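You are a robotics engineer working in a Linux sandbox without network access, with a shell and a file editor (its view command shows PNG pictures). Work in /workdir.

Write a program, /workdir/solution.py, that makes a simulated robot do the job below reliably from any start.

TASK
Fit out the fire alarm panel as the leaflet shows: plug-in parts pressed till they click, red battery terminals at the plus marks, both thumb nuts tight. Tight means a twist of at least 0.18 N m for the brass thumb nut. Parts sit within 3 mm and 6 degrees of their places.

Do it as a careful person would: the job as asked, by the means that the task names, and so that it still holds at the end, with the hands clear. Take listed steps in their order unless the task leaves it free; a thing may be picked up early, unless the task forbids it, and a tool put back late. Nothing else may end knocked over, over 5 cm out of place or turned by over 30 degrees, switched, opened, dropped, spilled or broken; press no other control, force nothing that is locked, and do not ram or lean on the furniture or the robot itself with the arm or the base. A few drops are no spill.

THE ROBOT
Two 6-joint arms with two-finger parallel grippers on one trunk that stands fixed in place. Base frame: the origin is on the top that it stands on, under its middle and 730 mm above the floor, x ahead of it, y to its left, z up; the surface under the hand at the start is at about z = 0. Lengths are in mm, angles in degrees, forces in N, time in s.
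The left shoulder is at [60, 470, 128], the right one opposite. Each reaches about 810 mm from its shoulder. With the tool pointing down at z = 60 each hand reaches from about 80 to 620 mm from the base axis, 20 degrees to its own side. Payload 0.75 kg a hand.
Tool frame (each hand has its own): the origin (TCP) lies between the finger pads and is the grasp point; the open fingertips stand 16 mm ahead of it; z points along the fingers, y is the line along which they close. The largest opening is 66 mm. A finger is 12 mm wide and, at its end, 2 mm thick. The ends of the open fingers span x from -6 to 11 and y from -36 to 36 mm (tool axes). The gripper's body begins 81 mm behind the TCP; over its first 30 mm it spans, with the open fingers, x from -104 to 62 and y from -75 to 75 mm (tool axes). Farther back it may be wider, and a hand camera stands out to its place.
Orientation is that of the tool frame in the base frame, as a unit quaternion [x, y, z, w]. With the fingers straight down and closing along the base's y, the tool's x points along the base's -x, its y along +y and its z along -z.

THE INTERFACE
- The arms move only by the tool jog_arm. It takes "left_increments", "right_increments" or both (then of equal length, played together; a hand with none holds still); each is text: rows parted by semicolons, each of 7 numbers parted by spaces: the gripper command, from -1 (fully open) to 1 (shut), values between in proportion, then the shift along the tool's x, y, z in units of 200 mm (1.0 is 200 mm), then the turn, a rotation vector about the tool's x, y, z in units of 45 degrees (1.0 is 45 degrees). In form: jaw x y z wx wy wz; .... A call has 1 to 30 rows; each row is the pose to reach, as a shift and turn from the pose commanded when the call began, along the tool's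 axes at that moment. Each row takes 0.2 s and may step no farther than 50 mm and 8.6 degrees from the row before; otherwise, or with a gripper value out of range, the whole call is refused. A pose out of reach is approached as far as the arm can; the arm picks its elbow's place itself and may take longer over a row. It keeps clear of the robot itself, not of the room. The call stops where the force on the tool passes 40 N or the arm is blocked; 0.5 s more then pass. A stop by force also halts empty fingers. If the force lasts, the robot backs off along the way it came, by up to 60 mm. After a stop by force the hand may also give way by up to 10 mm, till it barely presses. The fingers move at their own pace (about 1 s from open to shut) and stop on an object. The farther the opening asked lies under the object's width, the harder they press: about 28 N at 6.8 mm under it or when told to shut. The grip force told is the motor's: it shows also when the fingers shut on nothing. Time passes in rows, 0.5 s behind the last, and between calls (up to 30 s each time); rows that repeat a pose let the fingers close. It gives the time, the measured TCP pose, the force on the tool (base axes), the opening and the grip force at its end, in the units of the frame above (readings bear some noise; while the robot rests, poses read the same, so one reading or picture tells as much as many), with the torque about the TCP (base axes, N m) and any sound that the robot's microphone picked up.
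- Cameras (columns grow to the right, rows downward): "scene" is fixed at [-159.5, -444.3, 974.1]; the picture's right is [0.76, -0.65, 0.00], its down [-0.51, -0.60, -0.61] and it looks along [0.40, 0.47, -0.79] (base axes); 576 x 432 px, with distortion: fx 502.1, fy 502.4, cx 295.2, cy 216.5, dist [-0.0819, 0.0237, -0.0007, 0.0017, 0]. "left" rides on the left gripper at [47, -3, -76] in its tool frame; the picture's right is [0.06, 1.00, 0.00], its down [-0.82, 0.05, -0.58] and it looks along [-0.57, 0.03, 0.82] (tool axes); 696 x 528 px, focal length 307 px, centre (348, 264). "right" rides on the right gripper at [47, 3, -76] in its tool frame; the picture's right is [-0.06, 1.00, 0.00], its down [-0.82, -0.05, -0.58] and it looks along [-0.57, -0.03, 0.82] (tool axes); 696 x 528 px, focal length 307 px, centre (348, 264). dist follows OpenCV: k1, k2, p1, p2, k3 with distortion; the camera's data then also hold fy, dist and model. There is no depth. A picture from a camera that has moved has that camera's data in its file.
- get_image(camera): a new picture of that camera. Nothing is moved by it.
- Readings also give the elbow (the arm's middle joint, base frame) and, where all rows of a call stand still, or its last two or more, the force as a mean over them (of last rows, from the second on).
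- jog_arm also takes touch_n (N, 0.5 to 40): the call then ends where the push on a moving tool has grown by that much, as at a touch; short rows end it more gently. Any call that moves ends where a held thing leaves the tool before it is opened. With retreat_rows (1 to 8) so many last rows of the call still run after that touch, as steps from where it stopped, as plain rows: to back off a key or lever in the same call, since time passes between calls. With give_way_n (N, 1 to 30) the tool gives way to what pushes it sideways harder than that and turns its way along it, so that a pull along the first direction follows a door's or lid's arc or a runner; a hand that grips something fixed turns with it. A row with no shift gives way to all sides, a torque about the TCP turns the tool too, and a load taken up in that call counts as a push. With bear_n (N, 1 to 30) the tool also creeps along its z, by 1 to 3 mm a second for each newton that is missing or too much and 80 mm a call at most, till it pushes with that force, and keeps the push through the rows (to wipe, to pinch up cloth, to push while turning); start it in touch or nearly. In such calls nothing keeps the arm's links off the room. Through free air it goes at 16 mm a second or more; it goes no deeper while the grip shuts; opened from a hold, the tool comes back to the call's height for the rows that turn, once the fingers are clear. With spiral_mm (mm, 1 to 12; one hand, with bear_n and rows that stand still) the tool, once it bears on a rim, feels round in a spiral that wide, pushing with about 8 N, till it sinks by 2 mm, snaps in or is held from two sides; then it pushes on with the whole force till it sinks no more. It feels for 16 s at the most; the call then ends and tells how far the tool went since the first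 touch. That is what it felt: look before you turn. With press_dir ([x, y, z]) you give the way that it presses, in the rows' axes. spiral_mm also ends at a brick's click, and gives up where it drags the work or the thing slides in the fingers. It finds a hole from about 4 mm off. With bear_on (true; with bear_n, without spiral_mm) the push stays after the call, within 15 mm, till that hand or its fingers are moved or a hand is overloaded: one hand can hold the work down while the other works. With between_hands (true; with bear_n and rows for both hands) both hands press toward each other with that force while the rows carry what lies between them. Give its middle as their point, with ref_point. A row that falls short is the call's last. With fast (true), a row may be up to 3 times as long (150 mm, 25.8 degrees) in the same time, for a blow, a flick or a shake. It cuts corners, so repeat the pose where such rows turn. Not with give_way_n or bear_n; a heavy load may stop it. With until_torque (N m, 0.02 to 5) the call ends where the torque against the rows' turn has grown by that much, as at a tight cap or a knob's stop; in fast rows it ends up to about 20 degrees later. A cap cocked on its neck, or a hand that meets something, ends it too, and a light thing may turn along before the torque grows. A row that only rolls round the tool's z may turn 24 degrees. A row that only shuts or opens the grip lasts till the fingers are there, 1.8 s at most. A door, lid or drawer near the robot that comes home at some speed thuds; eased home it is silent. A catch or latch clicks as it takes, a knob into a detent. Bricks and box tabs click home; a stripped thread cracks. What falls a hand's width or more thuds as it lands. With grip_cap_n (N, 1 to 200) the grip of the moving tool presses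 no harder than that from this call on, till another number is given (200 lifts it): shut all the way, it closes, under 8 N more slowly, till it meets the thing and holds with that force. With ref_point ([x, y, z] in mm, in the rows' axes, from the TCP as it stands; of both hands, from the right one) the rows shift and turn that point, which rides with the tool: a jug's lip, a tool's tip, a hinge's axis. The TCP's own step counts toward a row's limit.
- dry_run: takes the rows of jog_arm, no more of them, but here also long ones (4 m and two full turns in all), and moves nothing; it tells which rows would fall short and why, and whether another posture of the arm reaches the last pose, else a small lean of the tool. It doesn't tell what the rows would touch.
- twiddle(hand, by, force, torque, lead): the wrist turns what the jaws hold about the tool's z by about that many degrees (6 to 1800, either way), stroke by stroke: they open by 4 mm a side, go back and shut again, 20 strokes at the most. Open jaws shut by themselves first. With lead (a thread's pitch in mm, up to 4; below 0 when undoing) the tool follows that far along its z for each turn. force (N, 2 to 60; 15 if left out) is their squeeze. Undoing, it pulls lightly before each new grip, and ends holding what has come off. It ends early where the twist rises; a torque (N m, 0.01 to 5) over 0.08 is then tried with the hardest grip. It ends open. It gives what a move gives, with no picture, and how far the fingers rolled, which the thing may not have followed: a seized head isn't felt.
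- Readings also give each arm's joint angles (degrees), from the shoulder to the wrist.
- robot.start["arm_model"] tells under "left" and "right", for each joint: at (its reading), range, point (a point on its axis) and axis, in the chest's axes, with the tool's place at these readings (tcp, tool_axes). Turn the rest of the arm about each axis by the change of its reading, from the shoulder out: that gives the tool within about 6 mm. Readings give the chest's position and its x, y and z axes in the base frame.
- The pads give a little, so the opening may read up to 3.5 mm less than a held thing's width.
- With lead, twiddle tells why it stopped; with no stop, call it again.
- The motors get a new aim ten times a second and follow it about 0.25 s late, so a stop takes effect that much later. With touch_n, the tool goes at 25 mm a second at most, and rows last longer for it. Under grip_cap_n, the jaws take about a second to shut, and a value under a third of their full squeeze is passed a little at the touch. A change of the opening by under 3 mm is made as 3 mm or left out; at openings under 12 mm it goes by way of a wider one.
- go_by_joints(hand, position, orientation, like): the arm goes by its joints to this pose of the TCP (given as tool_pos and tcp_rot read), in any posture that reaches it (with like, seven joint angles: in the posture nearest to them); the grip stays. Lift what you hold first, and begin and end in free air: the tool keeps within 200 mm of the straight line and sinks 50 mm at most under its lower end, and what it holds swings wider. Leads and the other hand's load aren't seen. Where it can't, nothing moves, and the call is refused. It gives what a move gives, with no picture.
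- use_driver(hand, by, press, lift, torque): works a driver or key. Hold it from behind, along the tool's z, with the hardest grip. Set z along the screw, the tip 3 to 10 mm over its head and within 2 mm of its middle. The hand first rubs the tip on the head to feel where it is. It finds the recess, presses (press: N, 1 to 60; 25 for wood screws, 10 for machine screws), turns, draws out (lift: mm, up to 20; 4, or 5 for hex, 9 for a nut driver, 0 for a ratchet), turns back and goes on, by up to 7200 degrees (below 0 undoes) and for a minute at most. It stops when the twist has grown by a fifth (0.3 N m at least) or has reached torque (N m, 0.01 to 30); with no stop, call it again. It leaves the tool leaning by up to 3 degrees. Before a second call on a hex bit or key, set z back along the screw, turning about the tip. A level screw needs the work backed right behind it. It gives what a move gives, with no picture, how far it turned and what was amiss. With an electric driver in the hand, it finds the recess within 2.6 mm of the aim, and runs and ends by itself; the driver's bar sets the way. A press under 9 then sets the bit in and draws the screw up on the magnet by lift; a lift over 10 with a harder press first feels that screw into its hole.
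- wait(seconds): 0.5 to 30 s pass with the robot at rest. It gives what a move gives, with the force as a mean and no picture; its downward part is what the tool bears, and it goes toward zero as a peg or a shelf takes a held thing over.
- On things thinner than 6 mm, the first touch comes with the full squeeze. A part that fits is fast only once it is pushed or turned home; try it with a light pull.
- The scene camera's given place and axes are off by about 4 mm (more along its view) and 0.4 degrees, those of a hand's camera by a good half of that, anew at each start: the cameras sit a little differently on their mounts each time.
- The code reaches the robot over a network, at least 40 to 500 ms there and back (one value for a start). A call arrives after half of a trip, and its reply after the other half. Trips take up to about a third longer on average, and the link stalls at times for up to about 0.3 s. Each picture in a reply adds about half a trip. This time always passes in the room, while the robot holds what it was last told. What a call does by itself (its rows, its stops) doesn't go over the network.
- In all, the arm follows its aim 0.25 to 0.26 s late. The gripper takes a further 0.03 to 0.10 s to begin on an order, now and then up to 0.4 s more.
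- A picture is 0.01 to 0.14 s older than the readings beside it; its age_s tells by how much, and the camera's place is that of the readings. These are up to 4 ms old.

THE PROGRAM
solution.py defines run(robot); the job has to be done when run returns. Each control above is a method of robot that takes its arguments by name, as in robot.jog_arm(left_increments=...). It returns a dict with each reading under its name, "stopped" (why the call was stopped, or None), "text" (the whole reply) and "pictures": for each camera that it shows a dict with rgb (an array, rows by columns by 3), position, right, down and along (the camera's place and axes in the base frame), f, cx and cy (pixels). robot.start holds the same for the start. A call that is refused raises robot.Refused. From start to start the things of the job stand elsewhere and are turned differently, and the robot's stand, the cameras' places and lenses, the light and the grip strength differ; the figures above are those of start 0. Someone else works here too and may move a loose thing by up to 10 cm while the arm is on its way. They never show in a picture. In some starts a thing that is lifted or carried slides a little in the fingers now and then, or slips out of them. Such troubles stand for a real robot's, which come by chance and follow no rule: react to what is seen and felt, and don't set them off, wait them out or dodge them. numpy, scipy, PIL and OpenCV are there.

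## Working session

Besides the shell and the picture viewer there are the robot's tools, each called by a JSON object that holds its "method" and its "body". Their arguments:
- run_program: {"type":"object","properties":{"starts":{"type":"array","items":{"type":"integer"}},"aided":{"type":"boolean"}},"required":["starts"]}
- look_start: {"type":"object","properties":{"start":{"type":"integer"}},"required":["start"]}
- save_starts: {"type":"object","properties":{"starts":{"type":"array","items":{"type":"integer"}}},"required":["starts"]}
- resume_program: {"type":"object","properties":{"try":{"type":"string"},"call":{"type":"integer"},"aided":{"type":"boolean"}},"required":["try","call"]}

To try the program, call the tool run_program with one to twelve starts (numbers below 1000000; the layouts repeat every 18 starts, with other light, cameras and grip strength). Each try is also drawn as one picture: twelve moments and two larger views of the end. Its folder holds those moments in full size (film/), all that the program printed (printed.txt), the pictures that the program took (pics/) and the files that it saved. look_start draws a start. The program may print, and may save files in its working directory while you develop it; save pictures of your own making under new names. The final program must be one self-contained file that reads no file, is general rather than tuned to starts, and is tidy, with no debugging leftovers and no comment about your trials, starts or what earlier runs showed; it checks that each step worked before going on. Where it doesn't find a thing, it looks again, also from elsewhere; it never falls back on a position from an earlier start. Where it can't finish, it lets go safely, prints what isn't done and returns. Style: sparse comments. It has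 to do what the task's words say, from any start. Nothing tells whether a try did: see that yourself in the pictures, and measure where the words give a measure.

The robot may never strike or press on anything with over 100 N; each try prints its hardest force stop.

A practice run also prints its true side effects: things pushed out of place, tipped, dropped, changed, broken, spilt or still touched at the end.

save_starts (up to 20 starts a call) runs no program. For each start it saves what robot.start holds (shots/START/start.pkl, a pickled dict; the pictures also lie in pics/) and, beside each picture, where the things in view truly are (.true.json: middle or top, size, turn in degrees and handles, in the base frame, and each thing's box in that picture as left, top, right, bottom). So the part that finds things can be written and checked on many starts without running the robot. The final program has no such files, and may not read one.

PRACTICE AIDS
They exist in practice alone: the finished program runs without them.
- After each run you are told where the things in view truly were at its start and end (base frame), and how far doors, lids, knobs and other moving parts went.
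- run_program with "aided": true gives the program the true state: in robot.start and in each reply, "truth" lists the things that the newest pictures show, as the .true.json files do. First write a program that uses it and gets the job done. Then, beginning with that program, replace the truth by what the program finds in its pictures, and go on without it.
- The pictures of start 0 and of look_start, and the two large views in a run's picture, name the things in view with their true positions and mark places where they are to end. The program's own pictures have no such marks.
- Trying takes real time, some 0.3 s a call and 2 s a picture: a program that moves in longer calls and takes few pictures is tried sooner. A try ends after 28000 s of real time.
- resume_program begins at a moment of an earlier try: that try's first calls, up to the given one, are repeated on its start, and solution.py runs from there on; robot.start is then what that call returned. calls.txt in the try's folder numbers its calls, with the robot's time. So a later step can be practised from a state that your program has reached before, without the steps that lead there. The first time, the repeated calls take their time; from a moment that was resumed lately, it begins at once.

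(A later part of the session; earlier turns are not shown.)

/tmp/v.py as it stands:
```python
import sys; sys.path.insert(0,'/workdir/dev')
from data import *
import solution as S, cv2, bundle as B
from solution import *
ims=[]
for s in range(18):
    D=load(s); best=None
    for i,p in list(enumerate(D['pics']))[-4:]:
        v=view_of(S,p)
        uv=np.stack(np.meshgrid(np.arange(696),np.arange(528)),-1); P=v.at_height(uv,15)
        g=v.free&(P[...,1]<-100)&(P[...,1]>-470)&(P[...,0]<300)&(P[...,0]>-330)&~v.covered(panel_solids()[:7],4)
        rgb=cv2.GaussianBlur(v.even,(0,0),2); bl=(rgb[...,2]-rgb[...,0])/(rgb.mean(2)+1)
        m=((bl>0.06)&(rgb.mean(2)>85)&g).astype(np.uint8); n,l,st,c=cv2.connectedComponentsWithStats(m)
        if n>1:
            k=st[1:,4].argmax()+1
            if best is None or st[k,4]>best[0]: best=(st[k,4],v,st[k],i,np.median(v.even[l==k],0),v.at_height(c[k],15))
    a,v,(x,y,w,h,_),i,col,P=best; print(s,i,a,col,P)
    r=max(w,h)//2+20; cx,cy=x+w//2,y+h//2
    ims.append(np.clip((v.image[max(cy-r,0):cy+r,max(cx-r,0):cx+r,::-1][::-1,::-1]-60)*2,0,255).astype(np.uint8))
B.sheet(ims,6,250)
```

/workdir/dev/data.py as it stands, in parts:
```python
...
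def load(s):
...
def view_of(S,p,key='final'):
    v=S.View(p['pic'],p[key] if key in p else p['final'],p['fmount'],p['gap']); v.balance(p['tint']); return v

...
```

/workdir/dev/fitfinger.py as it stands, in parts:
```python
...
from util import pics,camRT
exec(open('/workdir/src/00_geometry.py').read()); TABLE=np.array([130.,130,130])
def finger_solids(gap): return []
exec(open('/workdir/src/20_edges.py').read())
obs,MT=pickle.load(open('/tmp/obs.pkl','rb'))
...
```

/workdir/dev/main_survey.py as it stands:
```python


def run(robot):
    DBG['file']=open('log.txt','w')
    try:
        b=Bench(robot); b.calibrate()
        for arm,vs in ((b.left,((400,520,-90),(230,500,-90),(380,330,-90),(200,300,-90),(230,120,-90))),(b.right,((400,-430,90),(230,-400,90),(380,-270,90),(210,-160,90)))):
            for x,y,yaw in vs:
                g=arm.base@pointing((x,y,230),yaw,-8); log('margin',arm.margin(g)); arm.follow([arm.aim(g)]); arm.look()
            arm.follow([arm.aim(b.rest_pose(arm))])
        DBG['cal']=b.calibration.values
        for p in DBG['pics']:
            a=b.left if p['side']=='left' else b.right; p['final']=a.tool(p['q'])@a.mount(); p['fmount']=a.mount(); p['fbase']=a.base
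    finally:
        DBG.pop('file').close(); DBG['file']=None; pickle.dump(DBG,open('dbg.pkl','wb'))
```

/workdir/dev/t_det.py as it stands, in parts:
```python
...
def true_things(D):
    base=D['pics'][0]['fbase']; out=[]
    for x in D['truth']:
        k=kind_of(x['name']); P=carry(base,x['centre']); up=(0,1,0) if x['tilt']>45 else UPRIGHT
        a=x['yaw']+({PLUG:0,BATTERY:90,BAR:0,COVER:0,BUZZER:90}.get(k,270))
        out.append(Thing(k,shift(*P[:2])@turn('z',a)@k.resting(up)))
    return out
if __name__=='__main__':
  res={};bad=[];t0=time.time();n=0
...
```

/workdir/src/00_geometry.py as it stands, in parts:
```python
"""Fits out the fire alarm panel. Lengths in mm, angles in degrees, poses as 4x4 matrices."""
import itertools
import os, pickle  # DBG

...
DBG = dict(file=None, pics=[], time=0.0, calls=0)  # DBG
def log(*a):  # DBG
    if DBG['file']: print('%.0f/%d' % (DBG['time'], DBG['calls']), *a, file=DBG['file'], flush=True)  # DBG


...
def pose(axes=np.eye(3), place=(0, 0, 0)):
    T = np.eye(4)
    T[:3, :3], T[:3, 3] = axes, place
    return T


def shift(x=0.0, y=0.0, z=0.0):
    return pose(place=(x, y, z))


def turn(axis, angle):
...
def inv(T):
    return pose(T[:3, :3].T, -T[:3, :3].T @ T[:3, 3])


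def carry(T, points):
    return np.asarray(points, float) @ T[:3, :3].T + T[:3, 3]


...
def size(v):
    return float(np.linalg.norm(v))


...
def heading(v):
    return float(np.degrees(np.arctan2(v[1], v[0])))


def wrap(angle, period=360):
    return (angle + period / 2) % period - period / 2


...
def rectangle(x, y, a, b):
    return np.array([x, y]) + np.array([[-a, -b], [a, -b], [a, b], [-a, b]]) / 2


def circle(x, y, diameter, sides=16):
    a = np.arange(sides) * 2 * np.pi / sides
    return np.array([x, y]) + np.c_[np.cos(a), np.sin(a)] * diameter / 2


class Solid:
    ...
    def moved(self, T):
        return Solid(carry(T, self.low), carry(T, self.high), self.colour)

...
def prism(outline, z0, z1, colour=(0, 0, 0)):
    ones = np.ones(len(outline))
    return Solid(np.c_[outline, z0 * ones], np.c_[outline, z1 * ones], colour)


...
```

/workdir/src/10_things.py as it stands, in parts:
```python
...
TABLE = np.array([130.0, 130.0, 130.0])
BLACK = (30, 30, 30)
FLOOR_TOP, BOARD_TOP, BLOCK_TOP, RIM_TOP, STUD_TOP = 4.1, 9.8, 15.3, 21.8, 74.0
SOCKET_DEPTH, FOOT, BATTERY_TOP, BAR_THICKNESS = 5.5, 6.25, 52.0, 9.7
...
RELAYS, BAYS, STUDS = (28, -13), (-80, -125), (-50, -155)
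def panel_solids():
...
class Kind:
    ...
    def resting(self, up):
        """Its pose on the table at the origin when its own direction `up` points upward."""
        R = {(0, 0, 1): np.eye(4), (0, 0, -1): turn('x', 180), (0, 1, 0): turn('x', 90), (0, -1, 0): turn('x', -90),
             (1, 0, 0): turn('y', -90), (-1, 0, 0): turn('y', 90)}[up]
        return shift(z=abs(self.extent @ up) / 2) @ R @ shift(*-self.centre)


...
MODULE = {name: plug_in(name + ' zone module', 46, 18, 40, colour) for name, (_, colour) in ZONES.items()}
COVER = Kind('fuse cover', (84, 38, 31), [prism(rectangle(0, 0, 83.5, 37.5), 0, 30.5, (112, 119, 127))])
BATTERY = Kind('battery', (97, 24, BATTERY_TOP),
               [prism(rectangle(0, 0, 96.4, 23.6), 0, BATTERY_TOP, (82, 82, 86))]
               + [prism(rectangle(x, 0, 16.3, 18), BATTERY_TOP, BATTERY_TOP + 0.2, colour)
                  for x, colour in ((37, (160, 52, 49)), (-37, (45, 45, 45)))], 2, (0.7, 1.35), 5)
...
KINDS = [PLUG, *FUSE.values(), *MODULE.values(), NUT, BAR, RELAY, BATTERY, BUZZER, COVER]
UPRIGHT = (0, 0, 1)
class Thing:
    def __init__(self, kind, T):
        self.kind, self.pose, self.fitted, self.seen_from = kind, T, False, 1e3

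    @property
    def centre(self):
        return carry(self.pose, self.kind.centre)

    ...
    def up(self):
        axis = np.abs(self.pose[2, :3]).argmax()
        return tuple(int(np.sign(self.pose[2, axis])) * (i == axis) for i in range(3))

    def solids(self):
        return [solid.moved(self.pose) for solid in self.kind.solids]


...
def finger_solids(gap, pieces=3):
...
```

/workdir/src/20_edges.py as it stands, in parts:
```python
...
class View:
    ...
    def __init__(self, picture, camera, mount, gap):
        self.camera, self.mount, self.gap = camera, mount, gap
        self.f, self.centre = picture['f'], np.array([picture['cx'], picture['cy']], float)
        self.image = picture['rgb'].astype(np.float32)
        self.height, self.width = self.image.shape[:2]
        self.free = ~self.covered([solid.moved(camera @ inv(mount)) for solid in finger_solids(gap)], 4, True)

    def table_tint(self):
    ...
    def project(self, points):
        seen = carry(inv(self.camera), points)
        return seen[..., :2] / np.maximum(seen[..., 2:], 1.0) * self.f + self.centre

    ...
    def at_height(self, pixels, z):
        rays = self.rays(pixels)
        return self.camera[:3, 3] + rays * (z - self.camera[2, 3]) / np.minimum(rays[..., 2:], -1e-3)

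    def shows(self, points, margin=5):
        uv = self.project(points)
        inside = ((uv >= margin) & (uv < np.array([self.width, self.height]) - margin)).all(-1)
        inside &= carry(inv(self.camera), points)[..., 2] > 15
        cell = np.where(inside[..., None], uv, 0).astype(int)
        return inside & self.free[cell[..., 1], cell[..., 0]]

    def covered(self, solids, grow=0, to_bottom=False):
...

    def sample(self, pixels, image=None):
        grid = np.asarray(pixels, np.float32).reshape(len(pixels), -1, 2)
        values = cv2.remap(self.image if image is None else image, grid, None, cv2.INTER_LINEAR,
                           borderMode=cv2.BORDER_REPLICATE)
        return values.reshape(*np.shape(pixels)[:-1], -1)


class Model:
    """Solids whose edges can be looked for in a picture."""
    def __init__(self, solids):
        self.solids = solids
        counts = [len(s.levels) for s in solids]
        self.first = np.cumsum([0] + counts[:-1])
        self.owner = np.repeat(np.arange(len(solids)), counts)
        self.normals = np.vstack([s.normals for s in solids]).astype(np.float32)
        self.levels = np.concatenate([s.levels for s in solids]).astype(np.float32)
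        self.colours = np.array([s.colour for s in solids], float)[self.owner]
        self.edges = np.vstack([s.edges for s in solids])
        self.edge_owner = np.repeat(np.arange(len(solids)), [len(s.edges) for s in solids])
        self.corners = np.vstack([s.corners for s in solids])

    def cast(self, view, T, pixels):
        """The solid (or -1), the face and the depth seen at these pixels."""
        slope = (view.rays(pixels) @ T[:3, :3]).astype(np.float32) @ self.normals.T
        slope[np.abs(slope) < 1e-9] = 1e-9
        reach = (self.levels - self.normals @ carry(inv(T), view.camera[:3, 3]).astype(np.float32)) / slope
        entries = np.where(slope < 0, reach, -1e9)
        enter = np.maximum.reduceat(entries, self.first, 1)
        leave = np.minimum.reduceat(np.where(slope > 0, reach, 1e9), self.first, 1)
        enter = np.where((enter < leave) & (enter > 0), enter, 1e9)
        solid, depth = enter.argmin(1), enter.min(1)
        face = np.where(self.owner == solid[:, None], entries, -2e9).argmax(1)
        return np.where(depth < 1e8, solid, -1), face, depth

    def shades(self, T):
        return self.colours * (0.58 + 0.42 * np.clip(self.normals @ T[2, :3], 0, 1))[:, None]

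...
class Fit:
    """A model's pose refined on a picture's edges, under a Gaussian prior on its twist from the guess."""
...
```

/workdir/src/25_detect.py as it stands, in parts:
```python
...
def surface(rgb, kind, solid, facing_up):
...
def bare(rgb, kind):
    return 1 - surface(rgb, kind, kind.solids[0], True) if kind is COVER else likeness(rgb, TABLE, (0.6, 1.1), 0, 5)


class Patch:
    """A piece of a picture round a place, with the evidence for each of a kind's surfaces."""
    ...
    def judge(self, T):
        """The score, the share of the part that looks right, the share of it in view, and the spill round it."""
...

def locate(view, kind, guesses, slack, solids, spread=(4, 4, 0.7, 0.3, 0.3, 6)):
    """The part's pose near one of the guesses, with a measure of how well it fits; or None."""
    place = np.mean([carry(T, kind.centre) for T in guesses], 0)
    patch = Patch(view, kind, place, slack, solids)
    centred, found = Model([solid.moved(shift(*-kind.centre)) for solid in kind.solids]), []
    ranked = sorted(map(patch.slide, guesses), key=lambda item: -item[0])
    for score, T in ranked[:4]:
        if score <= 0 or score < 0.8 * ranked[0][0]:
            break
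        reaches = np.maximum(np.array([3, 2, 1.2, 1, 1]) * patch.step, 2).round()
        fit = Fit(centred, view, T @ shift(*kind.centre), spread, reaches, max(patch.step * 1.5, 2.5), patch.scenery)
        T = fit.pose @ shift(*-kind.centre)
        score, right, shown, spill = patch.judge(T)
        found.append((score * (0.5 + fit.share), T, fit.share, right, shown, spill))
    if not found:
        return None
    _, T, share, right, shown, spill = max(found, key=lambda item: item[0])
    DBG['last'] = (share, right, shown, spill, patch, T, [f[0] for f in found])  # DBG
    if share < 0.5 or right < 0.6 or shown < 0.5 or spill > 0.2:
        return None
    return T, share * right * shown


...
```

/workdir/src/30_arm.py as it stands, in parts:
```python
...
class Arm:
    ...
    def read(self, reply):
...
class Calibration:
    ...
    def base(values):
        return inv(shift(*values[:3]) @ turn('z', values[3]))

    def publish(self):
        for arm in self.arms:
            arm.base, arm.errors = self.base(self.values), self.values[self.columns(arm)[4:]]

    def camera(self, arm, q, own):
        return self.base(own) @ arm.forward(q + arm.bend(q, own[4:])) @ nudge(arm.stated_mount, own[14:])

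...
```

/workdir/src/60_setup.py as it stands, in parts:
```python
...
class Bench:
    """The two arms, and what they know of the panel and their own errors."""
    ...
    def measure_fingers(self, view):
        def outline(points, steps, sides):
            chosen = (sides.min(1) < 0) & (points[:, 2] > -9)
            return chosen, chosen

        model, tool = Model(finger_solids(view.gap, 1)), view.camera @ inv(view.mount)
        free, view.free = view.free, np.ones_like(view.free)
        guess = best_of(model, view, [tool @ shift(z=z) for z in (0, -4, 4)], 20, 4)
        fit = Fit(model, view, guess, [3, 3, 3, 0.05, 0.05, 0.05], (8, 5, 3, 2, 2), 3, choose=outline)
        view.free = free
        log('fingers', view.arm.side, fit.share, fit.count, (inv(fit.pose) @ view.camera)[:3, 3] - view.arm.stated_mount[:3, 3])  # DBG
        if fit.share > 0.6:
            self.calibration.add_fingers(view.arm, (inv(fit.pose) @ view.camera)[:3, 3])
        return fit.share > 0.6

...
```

View /tmp/m.png

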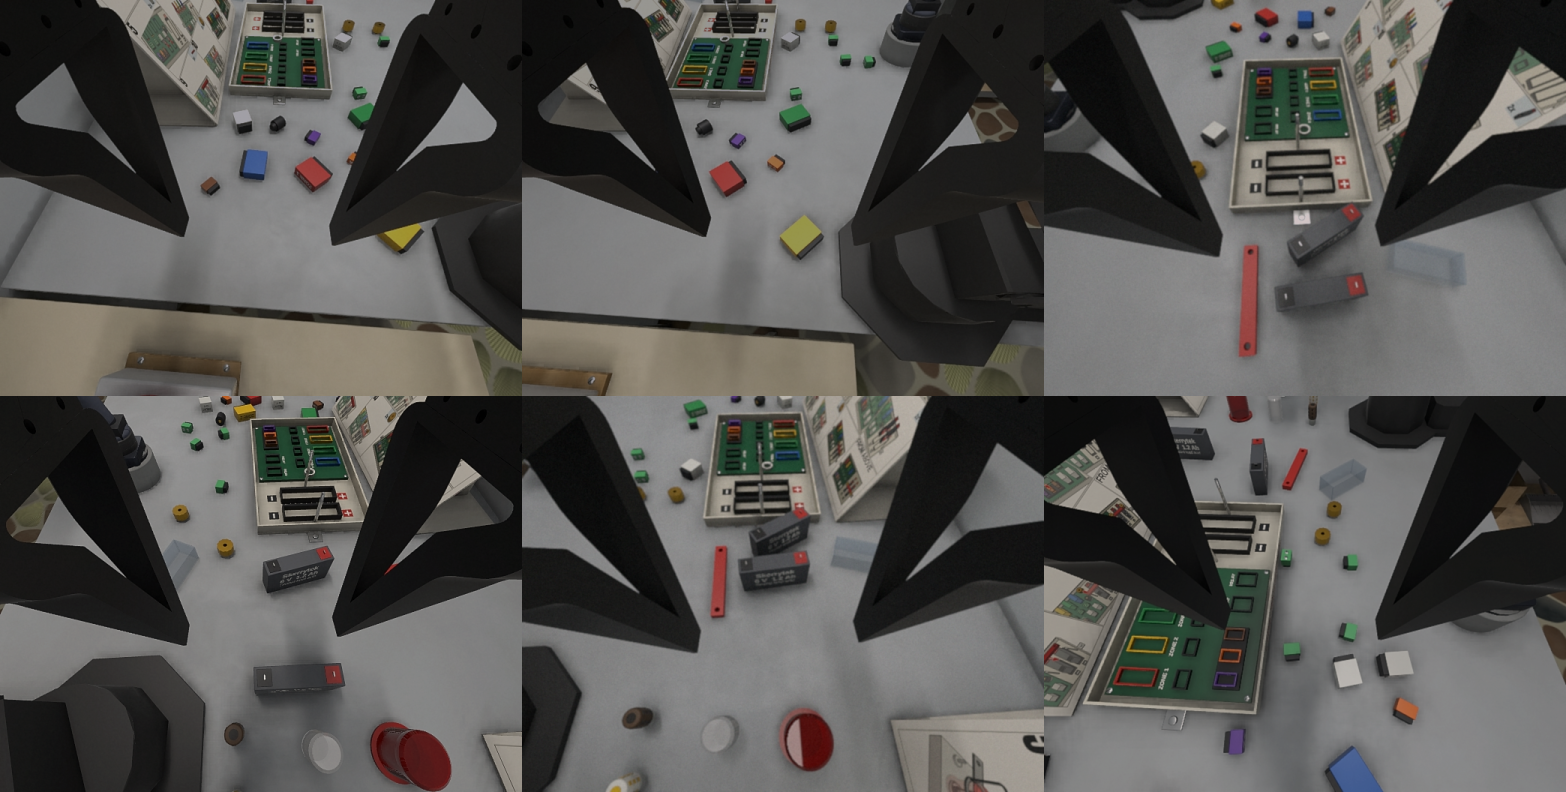

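```bash
cd /workdir; sed -i 's/list(enumerate(D\[.pics.\]))\[-4:\]/list(enumerate(D["pics"]))[-12:]/; s/(P\[...,1\]<-100)/(P[...,1]<100)/; s/(P\[...,0\]>-330)/(P[...,0]>-400)/; s/bl>0.06/bl>0.05/' /tmp/v.py; sed -i 's/^    a,v,(x,y/    if best is None: print(s,"none"); continue\n    a,v,(x,y/' /tmp/v.py; python3 /tmp/v.py
```

```text
0 20 4077 [104.12 108.9  113.94] [-217.85 -284.91   15.  ]
1 21 1700 [109.75 114.27 118.44] [-298.31 -149.2    15.  ]
2 21 3562 [110.17 113.5  117.11] [-280.35 -136.54   15.  ]
3 17 2295 [111.16 115.17 119.22] [-249.26   70.45   15.  ]
4 20 3738 [121.6  125.47 129.35] [ 159.18 -252.8    15.  ]
5 20 5666 [105.42 110.5  115.59] [-256.26 -265.84   15.  ]
6 22 6073 [107.08 111.47 116.27] [ 139.86 -327.79   15.  ]
7 20 4120 [106.03 111.21 115.61] [-215.29 -247.24   15.  ]
8 12 4828 [105.31 108.47 111.78] [-158.16 -195.07   15.  ]
9 10 2697 [114.3  119.12 123.97] [  15.09 -356.28   15.  ]
10 19 2407 [104.66 109.93 115.02] [-234.24 -165.42   15.  ]
11 10 5479 [100.29 103.88 107.38] [ -24.06 -316.37   15.  ]
12 10 3643 [111.91 115.79 119.28] [   4.82 -336.47   15.  ]
13 20 5783 [109.16 113.02 116.84] [-238.22 -391.79   15.  ]
14 21 3101 [116.78 120.13 123.55] [-255.98 -146.89   15.  ]
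15 18 1956 [112.96 117.14 121.54] [-178.75 -394.48   15.  ]
16 20 4905 [109.29 113.4  117.93] [-237.39 -245.36   15.  ]
17 11 4367 [ 96.57  99.73 102.37] [-108.75 -314.64   15.  ]
```

View /tmp/m.png

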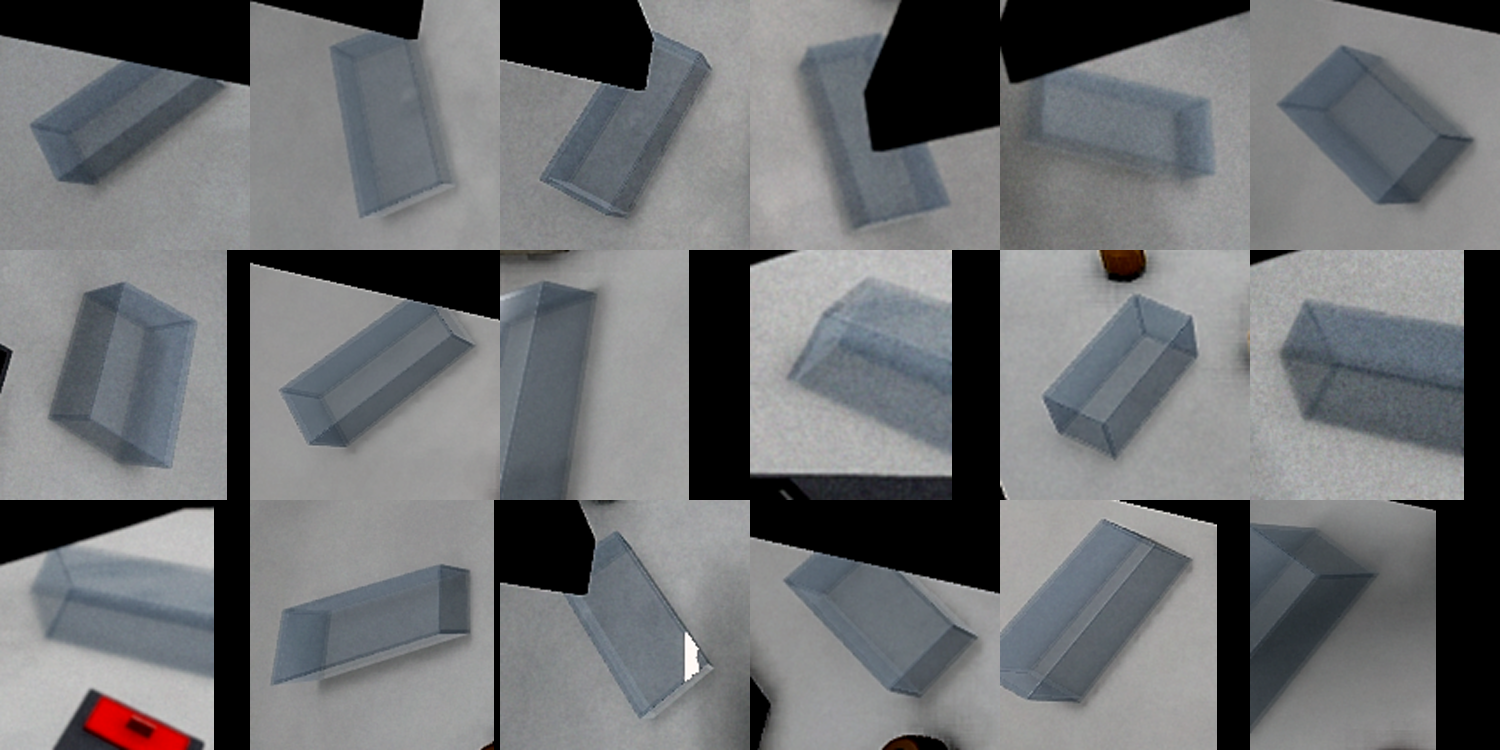

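```bash
cd /workdir; python3 - <<'E'
import pickle
s=pickle.load(open('shots/0/start.pkl','rb')); print(s.keys()); print(s['arm_model']['left']['range']); print(s['text'][:1500])
E
cat runs/005_start0/printed.txt | head -30
```

```text
dict_keys(['stopped', 'text', 'time_s', 'left_tool_pos', 'left_tcp_rot', 'left_contact_force', 'left_ft_torque', 'left_finger_gap', 'left_gripper_force', 'left_joint angles', 'left_elbow', 'right_tool_pos', 'right_tcp_rot', 'right_contact_force', 'right_ft_torque', 'right_finger_gap', 'right_gripper_force', 'right_joint angles', 'right_elbow', 'chest position', 'chest axes', 'pictures', 'arm_model'])
[[-175.0, 175.0], [-104.0, 70.0], [0.0, 0.0], [2.0, 178.0], [-175.0, 175.0], [-105.0, 126.0], [-175.0, 175.0]]
time_s: 0.0
left_tool_pos: [374.9, 345.3, 262.5]
left_tcp_rot: [0.0, 1.0, 0.003, -0.008]
left_contact_force: [1.0, 0.2, 0.4]
left_ft_torque: [-0.02, -0.02, -0.02]
left_finger_gap: 66.0
left_gripper_force: 0.0
left_joint angles: [21.5, -3.1, 0.0, 87.0, 0.1, 96.9, 21.5]
left_elbow: [99.9, 453.9, 431.0]
right_tool_pos: [395.2, -469.0, 203.1]
right_tcp_rot: [0.0, 1.0, 0.001, -0.008]
right_contact_force: [-0.2, -0.6, -0.7]
right_ft_torque: [0.02, 0.0, 0.03]
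right_finger_gap: 66.0
right_gripper_force: 0.0
right_joint angles: [0.1, -3.8, 0.0, 99.2, 0.1, 85.5, 0.1]
right_elbow: [100.0, -469.9, 430.9]
chest position: [0.1, 0.1, 128.0]
chest axes: [[1.0, 0.0, 0.0], [0.0, 1.0, 0.0], [0.0, 0.0, 1.0]]
l t 1.4 cmd [388.5 275.2 226.7] err [-1.4  2.7  0.5] F [-2.1  0.9 -1. ] gap 66.0 dq [-0.14 -0.72  0.75 -0.24 -0.39 -0.51] None
l t 3.0 cmd [386.9 208.3 182. ] err [-0.9  1.6 -1.4] F [-1.8  2.5 -1.7] gap 66.0 dq [ 0.02 -0.43  0.89 -0.37 -0.7  -0.23] None
l t 4.5 cmd [370. 150. 130.] err [ 1.3  1.9 -0.8] F [-5.1  2.9 -1.6] gap 66.0 dq [-0.03 -0.14  0.13 -0.69 -0.21 -0.25] None
l t 6.5 cmd [368.5 144.2 126.4] err [ 0.6  0.6 -0.5] F [-3.9  3.1 -0.2] gap 66.0 dq [-0.03  0.33 -0.44 -0.11  0.36  0.35] None
l t 7.8 cmd [368.7 137.6 126.4] err [-0.3  0.3 -3. ] F [-1.1  1.5  0.2] gap 66.0 dq [ 0.07  0.61 -0.21 -0.22  0.34  0.14] None
l t 9.1 cmd [370. 130. 130.] err [-0.2  0.9 -1.9] F [-2.3  1.8 -1. ] gap 66.0 dq [-0.03  0.58 -0.47 -0.14  0.71  0.14] None
l t 11.6 cmd [366.9 131.1 121.7] err [ 0.8 -0.5 -9.6] F [ 3.5 -3.6 -0.2] gap 66.0 dq [ 0.29  1.63 -0.78 -0.57  0.33 -0.07] None
l t 13.3 cmd [365.  129.8 122.3] err [ 1.8  0.1 -8.8] F [ 3.7 -4.2  0.3] gap 66.0 dq [ 0.1   1.68 -1.08 -0.5   0.54 -0.37] None
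l t 15.2 cmd [370. 130. 130.] err [ 0.9  0.3 -7.6] F [ 4.3 -2.3 -0.1] gap 66.0 dq [ 0.12  1.24 -0.59 -0.53  0.26 -0.18] None
l t 18.2 cmd [361.7 137.2 106.1] err [1.2 0.7 0.4] F [-2.4  3.1 -0.5] gap 66.0 dq [-0.18  0.26 -0.42 -0.03  0.41  0.35] None
l t 20.3 cmd [368.9 140.5 106.1] err [1.3 1.  0.5] F [-1.9  3.2 -1. ] gap 66.0 dq [-0.09  0.09 -0.15 -0.23  0.05  0.47] None
l t 22.5 cmd [370. 130. 130.] err [ 1.3 -0.5  0.5] F [-2.9  5.  -1.6] gap 66.0 dq [-0.    0.41 -0.78 -0.43  0.3  -0.2 ] None
l t 24.5 cmd [373.2 129.4 129.9] err [ 1.6 -0.2 -9.6] F [ 3.  -4.8 -0.9] gap 66.0 dq [-0.08  1.65 -0.73 -0.29  0.3   0.09] None
l t 26.0 cmd [373.6 129.6 130.2] err [ 1.5 -0.6 -9.5] F [ 2.6 -4.3 -0.1] gap 66.0 dq [-0.05  2.09 -1.28 -0.25  0.9   0.09] None
l t 27.6 cmd [370. 130. 130.] err [ 1.6 -0.3 -8.1] F [ 2.4 -3.2 -0.2] gap 66.0 dq [-0.13  1.63 -0.82 -0.12  0.5   0.39] None
l t 29.6 cmd [363.2 128.9 132.2] err [ 1.7  1.  -6.9] F [ 1.7 -3.8 -0.9] gap 66.0 dq [-0.18  1.33 -0.55 -0.07  0.54  0.44] None
l t 31.0 cmd [350.  128.6 132.4] err [ 0.8  0.2 -6.6] F [ 1.1 -2.3 -1.3] gap 66.0 dq [ 0.07  1.33 -0.47 -0.43  0.57  0.69] None
l t 32.4 cmd [330. 130. 130.] err [ 1.5  0.4 -4.5] F [ 0.4 -3.1 -1.4] gap 66.0 dq [ 0.02  1.03 -0.4  -0.48  0.51  0.44] None
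l t 35.5 cmd [295.  133.3 126.8] err [ 2.4  0.4 -5. ] F [ 1.8 -3.3 -0.3] gap 66.0 dq [-0.05  1.02 -0.2  -0.83  0.22  0.25] None
l t 38.1 cmd [261.6 140.1 123.5] err [ 3.  -1.1 -3.4] F [ 1.1 -3.1 -1. ] gap 66.0 dq [-0.11  1.   -0.39 -0.67  0.13  0.16] None
l t 40.6 cmd [230. 150. 120.] err [ 3.3 -1.5 -2.7] F [ 0.6 -2.5 -0.4] gap 66.0 dq [-0.07  0.99 -0.29 -1.01  0.04  0.17] None
l t 43.5 cmd [264.1 221.3  88.1] err [-0.6 -0.1 -1.7] F [-0.9  2.  -0.7] gap 66.0 dq [ 0.41  0.08  0.32 -0.75 -0.49  0.94] None
l t 45.5 cmd [291.2 256.5  88.5] err [-0.1  1.2  0.2] F [-1.8  0.7 -0.3] gap 66.0 dq [ 0.3  -0.43  0.32 -0.69 -0.41  0.51] None
l t 47.4 cmd [350. 290. 120.] err [-2.5 -0.7 -2.4] F [-0.9  0.8 -0.2] gap 66.0 dq [ 0.48 -0.23  0.43 -0.43 -0.64  0.08] None
unreach [340.  20. 120.]
l t 50.0 cmd [368.6 242.9 124.3] err [-1.4  2.4 -0.8] F [-1.8  0.2 -0.3] gap 66.0 dq [-0.26 -0.48  0.81  0.05 -0.63 -0.23] None
l t 51.9 cmd [383.5 190.3 126.2] err [-0.5  0.4  1.5] F [-2.4  2.5  1. ] gap 66.0 dq [-0.01 -0.13 -0.1   0.02  0.18  0.26] None
l t 53.5 cmd [390. 130. 130.] err [-0.5  1.8 -0. ] F [-2.4  2.4 -0.7] gap 66.0 dq [-0.06 -0.07  0.18 -0.1   0.1  -0.06] None
l t 56.1 cmd [358.6 204.1 167.1] err [ 1.6 -1.4 -6.1] F [ 2.8 -2.6 -0.1] gap 66.0 dq [ 0.19  1.13 -0.24 -0.42 -0.31 -0.31] None
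l t 58.3 cmd [308.5 273.6 174.3] err [ 1.8 -0.9 -2. ] F [ 2.3 -1.4 -0.1] gap 66.0 dq [ 0.14  0.73 -0.45 -0.24 -0.01 -0.57] None
```

```bash
cd /workdir; cat > /tmp/v.py <<'E'
import sys; sys.path.insert(0,'/workdir/dev')
from data import *
import solution as S, cv2
D=load(6); ims=[]
for p in D['pics'][:12]:
    v=view_of(S,p,'seen'); ims.append(np.clip(v.image[::-1,::-1,::-1],0,255).astype(np.uint8))
im=np.vstack([np.hstack(ims[i:i+4]) for i in (0,4,8)]); cv2.imwrite('/tmp/m.png',cv2.resize(im,None,fx=.55,fy=.55,interpolation=cv2.INTER_AREA))
E
python3 /tmp/v.py
```

```text
(no output)
```

View /tmp/m.png

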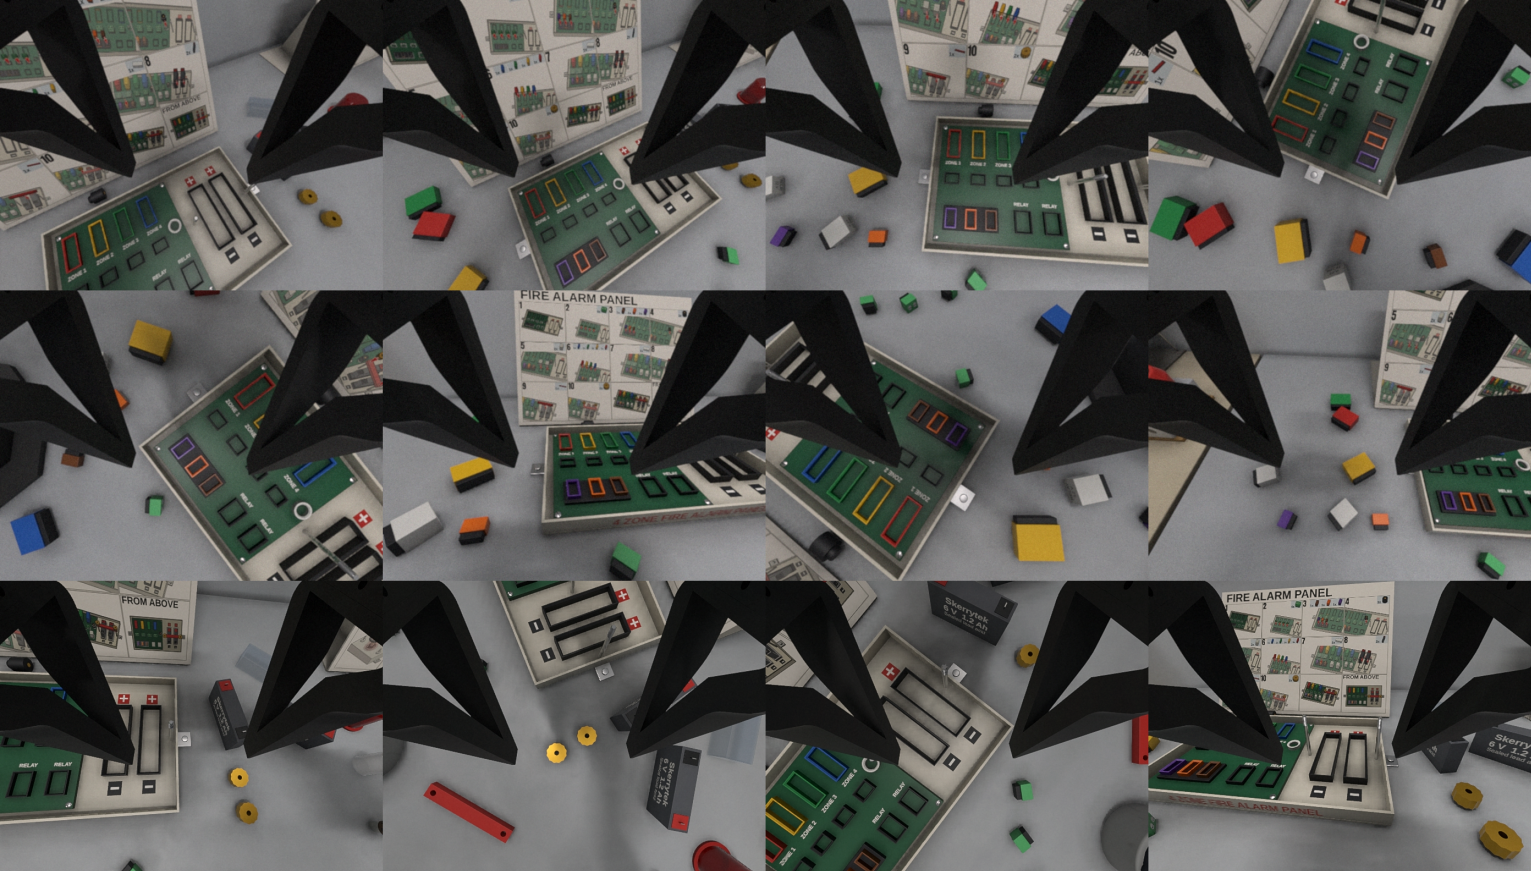

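```bash
cd /workdir; python3 - <<'E'
p='src/00_geometry.py'; s=open(p).read()
s=s.replace("import itertools\n","import collections\nimport itertools\n")
open(p,'w').write(s)

p='src/10_things.py'; s=open(p).read()
s=s.replace("BLACK = (30, 30, 30)\n","BLACK, CLEAR = (30, 30, 30), (108, 115, 122)\n")
s=s.replace("0, 30.5, (112, 119, 127))])","0, 30.5, CLEAR)])")
s=s.replace("""    def __init__(self, kind, T):
        self.kind, self.pose, self.fitted, self.seen_from = kind, T, False, 1e3
""","""    def __init__(self, kind, T, quality=1.0, distance=1e3):
        self.kind, self.pose, self.quality, self.distance, self.fitted = kind, T, quality, distance, False
""")
s=s.replace("""        axis = np.abs(self.pose[2, :3]).argmax()
""","""        axis = int(np.abs(self.pose[2, :3]).argmax())
""")
s=s.replace("""    def solids(self):
        return [solid.moved(self.pose) for solid in self.kind.solids]
""","""    def lay(self, T):
        \"\"\"Takes the pose on the table that is nearest to this one.\"\"\"
        self.pose = T
        rest = self.kind.resting(self.up)
        self.pose = shift(*self.centre[:2]) @ turn('z', heading((T @ inv(rest))[:3, 0])) @ rest
        return self

    def solids(self):
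        return [solid.moved(self.pose) for solid in self.kind.solids]

    def box(self):
        half = self.kind.extent / 2
        return self.pose @ shift(*self.kind.centre), half, half[0] * self.kind.round
""")
open(p,'w').write(s)

p='src/20_edges.py'; s=open(p).read()
s=s.replace("""        self.edges = np.vstack([s.edges for s in solids])
""","""        self.opaque = np.array([s.colour != CLEAR for s in solids])[self.owner]
        self.edges = np.vstack([s.edges for s in solids])
""")
s=s.replace("return self.colours * (0.58 + 0.42 * np.clip(self.normals @ T[2, :3], 0, 1))[:, None]",
"return self.colours * (1 - 0.42 * self.opaque * np.clip(1 - self.normals @ T[2, :3], 0, 1))[:, None]")
s=s.replace("""        self.free = ~self.covered([solid.moved(camera @ inv(mount)) for solid in finger_solids(gap)], 4, True)
""","""        self.free = ~self.covered([solid.moved(self.tool) for solid in finger_solids(gap)], 4, True)

    @property
    def tool(self):
        return self.camera @ inv(self.mount)

    @property
    def eye(self):
        return self.camera[:3, 3]
""")
s=s.replace("return self.camera[:3, 3] + rays * (z - self.camera[2, 3])","return self.eye + rays * (z - self.eye[2])")
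s=s.replace("carry(inv(T), view.camera[:3, 3])","carry(inv(T), view.eye)")
s=s.replace("""    def sample(self""","""    def sees(self, points, solids, margin=5):
        \"\"\"Which points show in the picture and are hidden by none of the solids.\"\"\"
        shown, scenery = self.shows(points, margin), self.scenery(solids)
        if scenery and shown.any():
            depth = carry(inv(self.camera), points[shown])[:, 2]
            shown[shown] = scenery.cast(self, np.eye(4), self.project(points[shown]))[2] > depth - 3
        return shown

    def sample(self""")
open(p,'w').write(s)

p='src/25_detect.py'; s=open(p).read()
a=s.index("def locate(")
s=s[:a]+'''def locate(view, kind, guesses, slack, solids, spread=(4, 4, 1.0, 0.4, 0.4, 6)):
    """The part near one of the guessed poses, or None."""
    place = np.mean([carry(T, kind.centre) for T in guesses], 0)
    patch = Patch(view, kind, place, slack, solids)
    centred, found = Model([solid.moved(shift(*-kind.centre)) for solid in kind.solids]), []
    ranked, tried = sorted(map(patch.slide, guesses), key=lambda item: -item[0]), collections.Counter()
    for score, T in ranked:
        up = Thing(kind, T).up
        if score <= 0 or tried[up] > 2 or score < (0.8 if tried[up] else 0.6) * ranked[0][0]:
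            continue
        tried[up] += 1
        reaches = np.maximum(np.array([3, 2, 1.2, 1, 1]) * patch.step, 2).round()
        fit = Fit(centred, view, T @ shift(*kind.centre), spread, reaches, max(patch.step * 1.5, 2.5), patch.scenery)
        T = fit.pose @ shift(*-kind.centre)
        score, right, shown, spill = patch.judge(T)
        found.append((score * fit.share, T, fit.share, right, shown, spill))
    if not found:
        return None
    _, T, share, right, shown, spill = max(found, key=lambda item: item[0])
    DBG['last'] = (share, right, shown, spill, patch, T, [f[0] for f in found])  # DBG
    if share < 0.55 or right < 0.5 or shown < 0.55 or spill > (0.3 if kind is BATTERY else 0.17):
        return None
    return Thing(kind, T, share * right * shown * (1 - spill), size(view.eye - place))


def blobs(view, kind, ground):
    """Places where the kind's colour shows in about the right amount."""
    ground = ground[::2, ::2]
    rgb, mask = view.even[::2, ::2][ground], np.zeros(ground.shape, np.uint8)
    mask[ground] = np.maximum(*(surface(rgb, kind, kind.solids[0], up) for up in (False, True))) - bare(rgb, kind) > 0.4
    _, _, stats, middles = cv2.connectedComponentsWithStats(cv2.morphologyEx(mask, cv2.MORPH_OPEN, np.ones((2, 2), np.uint8)))
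    a, b, c = sorted(kind.extent)
    for area, middle in zip(stats[1:, 4], middles[1:] * 2):
        place = view.at_height(middle, a * 0.7)
        ray = carry(inv(view.camera), place)
        area *= (2 * ray[2] / view.f) ** 2 * ray[2] / size(ray)
        if 0.25 * a * c < area < 1.3 * (a * b + b * c + a * c) and size(ray) < 420:
            yield place


def search(view, kind, place, solids):
    step = 7.5 if kind.extent[0] > 60 else 15
    guesses = [shift(*place[:2]) @ turn('z', yaw) @ kind.resting(up)
               for up, span in rests_of(kind) for yaw in np.arange(0, span, step)]
    DBG['searches'] = DBG.get('searches', 0) + 1  # DBG
    return locate(view, kind, guesses, 8 + 0.2 * kind.extent[0], solids)


'''
open(p,'w').write(s)

p='src/60_setup.py'; s=open(p).read()
s=s.replace("model, tool = Model(finger_solids(view.gap, 1)), view.camera @ inv(view.mount)","model, tool = Model(finger_solids(view.gap, 1)), view.tool")
open(p,'w').write(s)
E
cat > src/40_world.py <<'E'
# ---------------------------------------------------------------- what stands where

WORK_AREA = np.array([[-440, -456], [340, 560]])
LEAFLET_WIDTH, LEAFLET_HEIGHT, LEAFLET_LEAN = 420, 297, 30


def block(x0, x1, y0, y1, top):
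    return shift((x0 + x1) / 2, (y0 + y1) / 2), np.array([(x1 - x0) / 2, (y1 - y0) / 2, top]), 0


def post(place, radius, top):
    return shift(*place[:2]), np.array([radius, radius, top]), radius


def solid_of(box, colour=BLACK):
    T, half, rounding = box
    outline = circle(0, 0, 2 * half[0], 10) if rounding else rectangle(0, 0, *2 * half[:2])
    return prism(outline, -half[2] * (T[2, 3] > 0), half[2], colour).moved(T)


def corners_of(box, scale=1.0):
    return carry(box[0], np.array(list(itertools.product((-1, 1), repeat=3))) * box[1] * scale)


class Space:
    """Obstacles: boxes, each a pose, three half lengths and the radius of its edges along z."""

    def __init__(self, boxes):
        poses, self.halves, self.radii = map(np.array, zip(*boxes))
        self.axes, self.places = poses[:, :3, :3], poses[:, None, :3, 3]

    def distances(self, points, chosen=slice(None)):
        over = np.abs((points - self.places[chosen]) @ self.axes[chosen]) - self.halves[chosen, None]
        radii = self.radii[chosen, None]
        flat = np.hypot(np.maximum(over[..., 0] + radii, 0), np.maximum(over[..., 1] + radii, 0)) - radii
        return np.hypot(np.maximum(flat, 0), np.maximum(over[..., 2], 0))

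    def clearance(self, points):
        """Each point's distance from the nearest obstacle, at least where that is under 60 mm."""
        middle = points.mean(0, keepdims=True)
        near = self.distances(middle)[:, 0] < np.linalg.norm(points - middle, axis=1).max() + 60
        return self.distances(points, near).min(0, initial=200)


def find_leaflet(views):
    """The pose of the leaflet's foot, from its pale outline in several views."""
    t, lean = np.linspace(0.04, 0.96, 14), np.radians(LEAFLET_LEAN)
    slope, across = np.array([np.sin(lean), 0, np.cos(lean)]), np.array([0, 1.0, 0])
    outline = np.r_[np.outer(t - 0.5, across) * LEAFLET_WIDTH,
                    np.vstack([np.outer(t, slope) * LEAFLET_HEIGHT + side * across * LEAFLET_WIDTH / 2 for side in (-1, 1)])]
    inward = np.repeat([slope, across, -across], len(t), 0)
    pictures = [cv2.GaussianBlur(view.image @ np.float32([2.3, 0.3, -1.6]), (0, 0), 1.5) for view in views]
    best = np.array([140.0, -10.0, 0.0])
    for spans, steps, width in (((48, 120, 12), (6, 8, 3), 6), ((8, 10, 3), (2, 2, 0.75), 3)):
        tries = best + np.array(list(itertools.product(*(np.arange(-a, a + 0.1, b) for a, b in zip(spans, steps)))))
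        poses = np.array([shift(x, y) @ turn('z', yaw) for x, y, yaw in tries])
        inner, outer = ((outline + side * width * inward) @ poses[:, :3, :3].transpose(0, 2, 1) + poses[:, None, :3, 3]
                        for side in (1, -1))
        scores = 0
        for view, picture in zip(views, pictures):
            step = view.sample(view.project(inner), picture) - view.sample(view.project(outer), picture)
            scores += (np.clip(step[..., 0], -30, 30) * (view.shows(inner) & view.shows(outer))).sum(1)
        best = tries[scores.argmax()]
    log('leaflet', best, scores.max())  # DBG
    return shift(*best[:2]) @ turn('z', best[2])


class World:
    def __init__(self, arms, leaflet):
        self.arms, self.things = arms, []
        self.panel = panel_solids()
        face = leaflet @ turn('y', LEAFLET_LEAN) @ shift(30, 0, LEAFLET_HEIGHT / 2)
        self.leaflet = face, np.array([31, LEAFLET_WIDTH / 2 + 2, LEAFLET_HEIGHT / 2]), 0
        behind = leaflet @ shift(160), np.array([90, LEAFLET_WIDTH / 2, 110]), 0
        self.stands = [post(arms[0].base[:3, 3], 52, 900)]
        for arm in arms:
            self.stands += [post(carry(arm.base, arm.shoulder), radius, top) for radius, top in ((104, 22), (72, 200))]
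        (_, y0), (x1, y1) = WORK_AREA
        beyond = [block(x1, 900, -900, 900, 900), block(-900, x1, y1 + 30, 900, 130),
                  block(-170, x1, -900, y0, 88), block(125, x1, -900, y0 - 10, 300)]
        tray = [block(-100, 100, -165, 165, BLOCK_TOP), block(-74, -42, 63, 141, BLOCK_TOP + SOCKET_DEPTH)]
        tray += [block(x - 2, x + 2, -165, 165, RIM_TOP) for x in (-98.5, 98.5)]
        tray += [block(-100, 100, y - 2, y + 2, RIM_TOP) for y in (-163.5, 163.5)]
        self.studs = [post((0, y), 3, STUD_TOP) for y in STUDS]
        self.fixed = [self.leaflet, behind, *self.stands, *beyond, *tray, *self.studs]
        self.backdrop = [solid_of(box, (175, 170, 160)) for box in (self.leaflet, behind)] + list(map(solid_of, self.stands))

    def loose(self, kind=None):
        return [thing for thing in self.things if not thing.fitted and kind in (None, thing.kind)]

    def missing(self):
        return [kind for kind in KINDS if sum(thing.kind is kind for thing in self.things) < kind.count]

    def solids(self, but=None):
        return self.panel + self.backdrop + [s for thing in self.things if thing is not but for s in thing.solids()]

    def space(self, arm, but=None):
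        other = self.arms[1 - self.arms.index(arm)]
        idle = other.tool() @ shift(-25, 0, -100), np.array([95, 80, 120]), 0
        return Space([*self.fixed, idle, *(thing.box() for thing in self.things if thing is not but)])

    def ground(self, view):
        """The pixels that should show the bare table."""
        pixels = np.stack(np.meshgrid(np.arange(0, view.width, 4), np.arange(0, view.height, 4)), -1)
        places = view.at_height(pixels + 1.5, 10)[..., :2]
        inside = ((places > WORK_AREA[0]) & (places < WORK_AREA[1])).all(-1).astype(np.uint8)
        inside = cv2.resize(inside, (view.width, view.height), interpolation=cv2.INTER_NEAREST) > 0
        return inside & view.free & ~view.covered(self.solids(), 3)

    def take_in(self, view):
        """Follows the known loose parts in a view, and adds those that are new."""
        for thing in sorted(self.loose(), key=lambda thing: size(thing.centre - view.eye)):
            distance, solids = size(thing.centre - view.eye), self.solids(thing)
            if distance > 380 or view.shows(corners_of(thing.box(), 0.8)).mean() < 0.6:
                continue
            seen = locate(view, thing.kind, [thing.pose], 9, solids)
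            if seen and (seen.quality / distance > 0.8 * thing.quality / thing.distance or size(seen.centre - thing.centre) > 8):
                thing.lay(seen.pose)
                thing.quality, thing.distance = seen.quality, distance
            elif not seen and view.sees(corners_of(thing.box()), solids).all():
                log('   gone', thing.kind.name, thing.centre, DBG.get('last') and DBG['last'][:4])  # DBG
                self.things.remove(thing)
        ground, solids = self.ground(view), self.solids()
        if not ground.any():
            return
        found = [search(view, kind, place, solids) for kind in KINDS for place in blobs(view, kind, ground)]
        for thing in sorted(filter(None, found), key=lambda thing: -thing.quality):
            self.add(thing.lay(thing.pose))

    def add(self, thing):
        inside = np.r_[corners_of(thing.box(), 0.4), [thing.centre]]
        if thing.quality > 0.4 and Space([self.leaflet, *self.stands, *map(Thing.box, self.things)]).clearance(inside).min() > 0:
            log('   new', thing.kind.name, thing.centre, thing.up, '%.2f' % thing.quality)  # DBG
            self.things.append(thing)


E
cat > dev/t_world.py <<'E'
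import sys,time; sys.path.insert(0,'/workdir/dev')
from t_det import *
def world_of(s,D,verbose=False):
    r=type('R',(),{})(); r.start=pickle.load(open(f'/workdir/shots/{s}/start.pkl','rb')); b=S.Bench(r)
    b.calibration.values=D['cal'].copy(); b.calibration.values[2]-=1.1; b.calibration.publish()
    V=[view_of(S,p,'seen') for p in D['pics']]
    if verbose: S.DBG['file']=sys.stdout
    L=find_leaflet(V[:-9]); w=World(b.arms,L)
    return b,w,V,L
if __name__=='__main__':
  verbose='v' in sys.argv
  for s in [int(a) for a in sys.argv[1:] if a!='v']:
    D=load(s); TT=true_things(D); t0=time.time(); b,w,V,L=world_of(s,D,verbose); t1=time.time(); S.DBG['searches']=0
    for i,v in enumerate(V):
        if verbose: print('view',i)
        w.take_in(v)
    print(s,'leaflet',L[:2,3],'%.1f'%heading(L[:3,0]),'%.0f+%.0f s'%(t1-t0,time.time()-t1),S.DBG['searches'],'missing',[k.name for k in w.missing()],'extra',[(k.name,[(t.centre[:2].round(),round(t.quality,2)) for t in w.loose(k)]) for k in KINDS if len(w.loose(k))>k.count],flush=True)
    for t in TT:
        c=[u for u in w.loose(t.kind) if size(u.centre-t.centre)<15]
        if not c: print('   not found',t.kind.name,t.centre); continue
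        u=c[0]; ax=2 if t.up!=UPRIGHT else 0
        ang=wrap(heading(u.pose[:3,ax])-heading(t.pose[:3,ax]),180 if (ax==0 and t.kind is not BATTERY) else 360)
        if u.up!=t.up or (abs(ang)>8 and not (t.kind.round and ax==0)): print('   wrong',t.kind.name,u.up,ang,u.quality,u.distance)
    pickle.dump(dict(things=[(KINDS.index(t.kind),t.pose) for t in w.things],leaflet=L),open(f'/tmp/world{s}.pkl','wb'))
E
dev/build.sh dev/main_survey.py; export OMP_NUM_THREADS=1 OPENBLAS_NUM_THREADS=1; python3 dev/t_world.py v 6 2>&1 | tail -90
```

```text
0/2 leaflet [146.    18.    -0.75] 2827.2126
view 0
0/2    new buzzer [121.71  79.82  11.  ] (0, 1, 0) 0.86
0/2    new thumb nut [ -61.83 -251.86    9.  ] (0, 0, 1) 0.76
0/2    new thumb nut [-107.36 -257.53    9.  ] (0, 0, 1) 0.76
view 1
0/2    new terminal plug [-165.02 -107.21    7.5 ] (0, 1, 0) 0.81
0/2    new red zone module [ 99.96 293.47   9.  ] (0, 1, 0) 0.81
0/2    new green zone module [150.32 305.3    9.  ] (0, 1, 0) 0.76
view 2
0/2    new orange fuse [-91.5  232.29   6.  ] (0, 1, 0) 0.88
0/2    new relay [-85.9  288.26  10.5 ] (0, 1, 0) 0.79
0/2    new purple fuse [-97.5  369.86   6.  ] (0, 1, 0) 0.77
0/2    new yellow zone module [ -9.92 263.51   9.  ] (0, 1, 0) 0.67
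0/2    new terminal plug [-134.51   93.41    7.5 ] (0, 1, 0) 0.66
view 3
0/2    new brown fuse [-185.37  208.86    6.  ] (0, 1, 0) 0.90
0/2    new blue zone module [-283.21  161.86    9.  ] (0, 1, 0) 0.43
view 4
view 5
view 6
0/2    new terminal plug [-203.45  -57.36    7.5 ] (0, 1, 0) 0.82
view 7
0/2    new relay [-34.19 419.34  10.5 ] (0, 1, 0) 0.72
view 8
0/2    new battery [  44.79 -231.71   26.  ] (0, 0, 1) 0.60
view 9
0/2    new clamp bar [-242.77 -286.98    4.85] (0, 0, 1) 0.96
0/2    new battery [  16.51 -349.59   26.  ] (0, 0, 1) 0.75
view 10
view 11
view 12
0/2    new terminal plug [-256.81  -13.3     7.5 ] (0, 1, 0) 0.79
view 13
view 14
view 15
view 16
view 17
view 18
view 19
0/2    new fuse cover [ 135.62 -325.14   15.5 ] (0, 0, 1) 0.83
view 20
view 21
0/2    gone battery [  16.51 -349.59   26.  ] (0.36328125, np.float64(0.8380098018920996), np.float64(1.0), np.float64(0.09397395795391289))
view 22
0/2    new battery [  16.58 -350.47   26.  ] (0, 0, 1) 0.89
6 leaflet [146.  18.] -0.8 2+76 s 171 missing [] extra []
```

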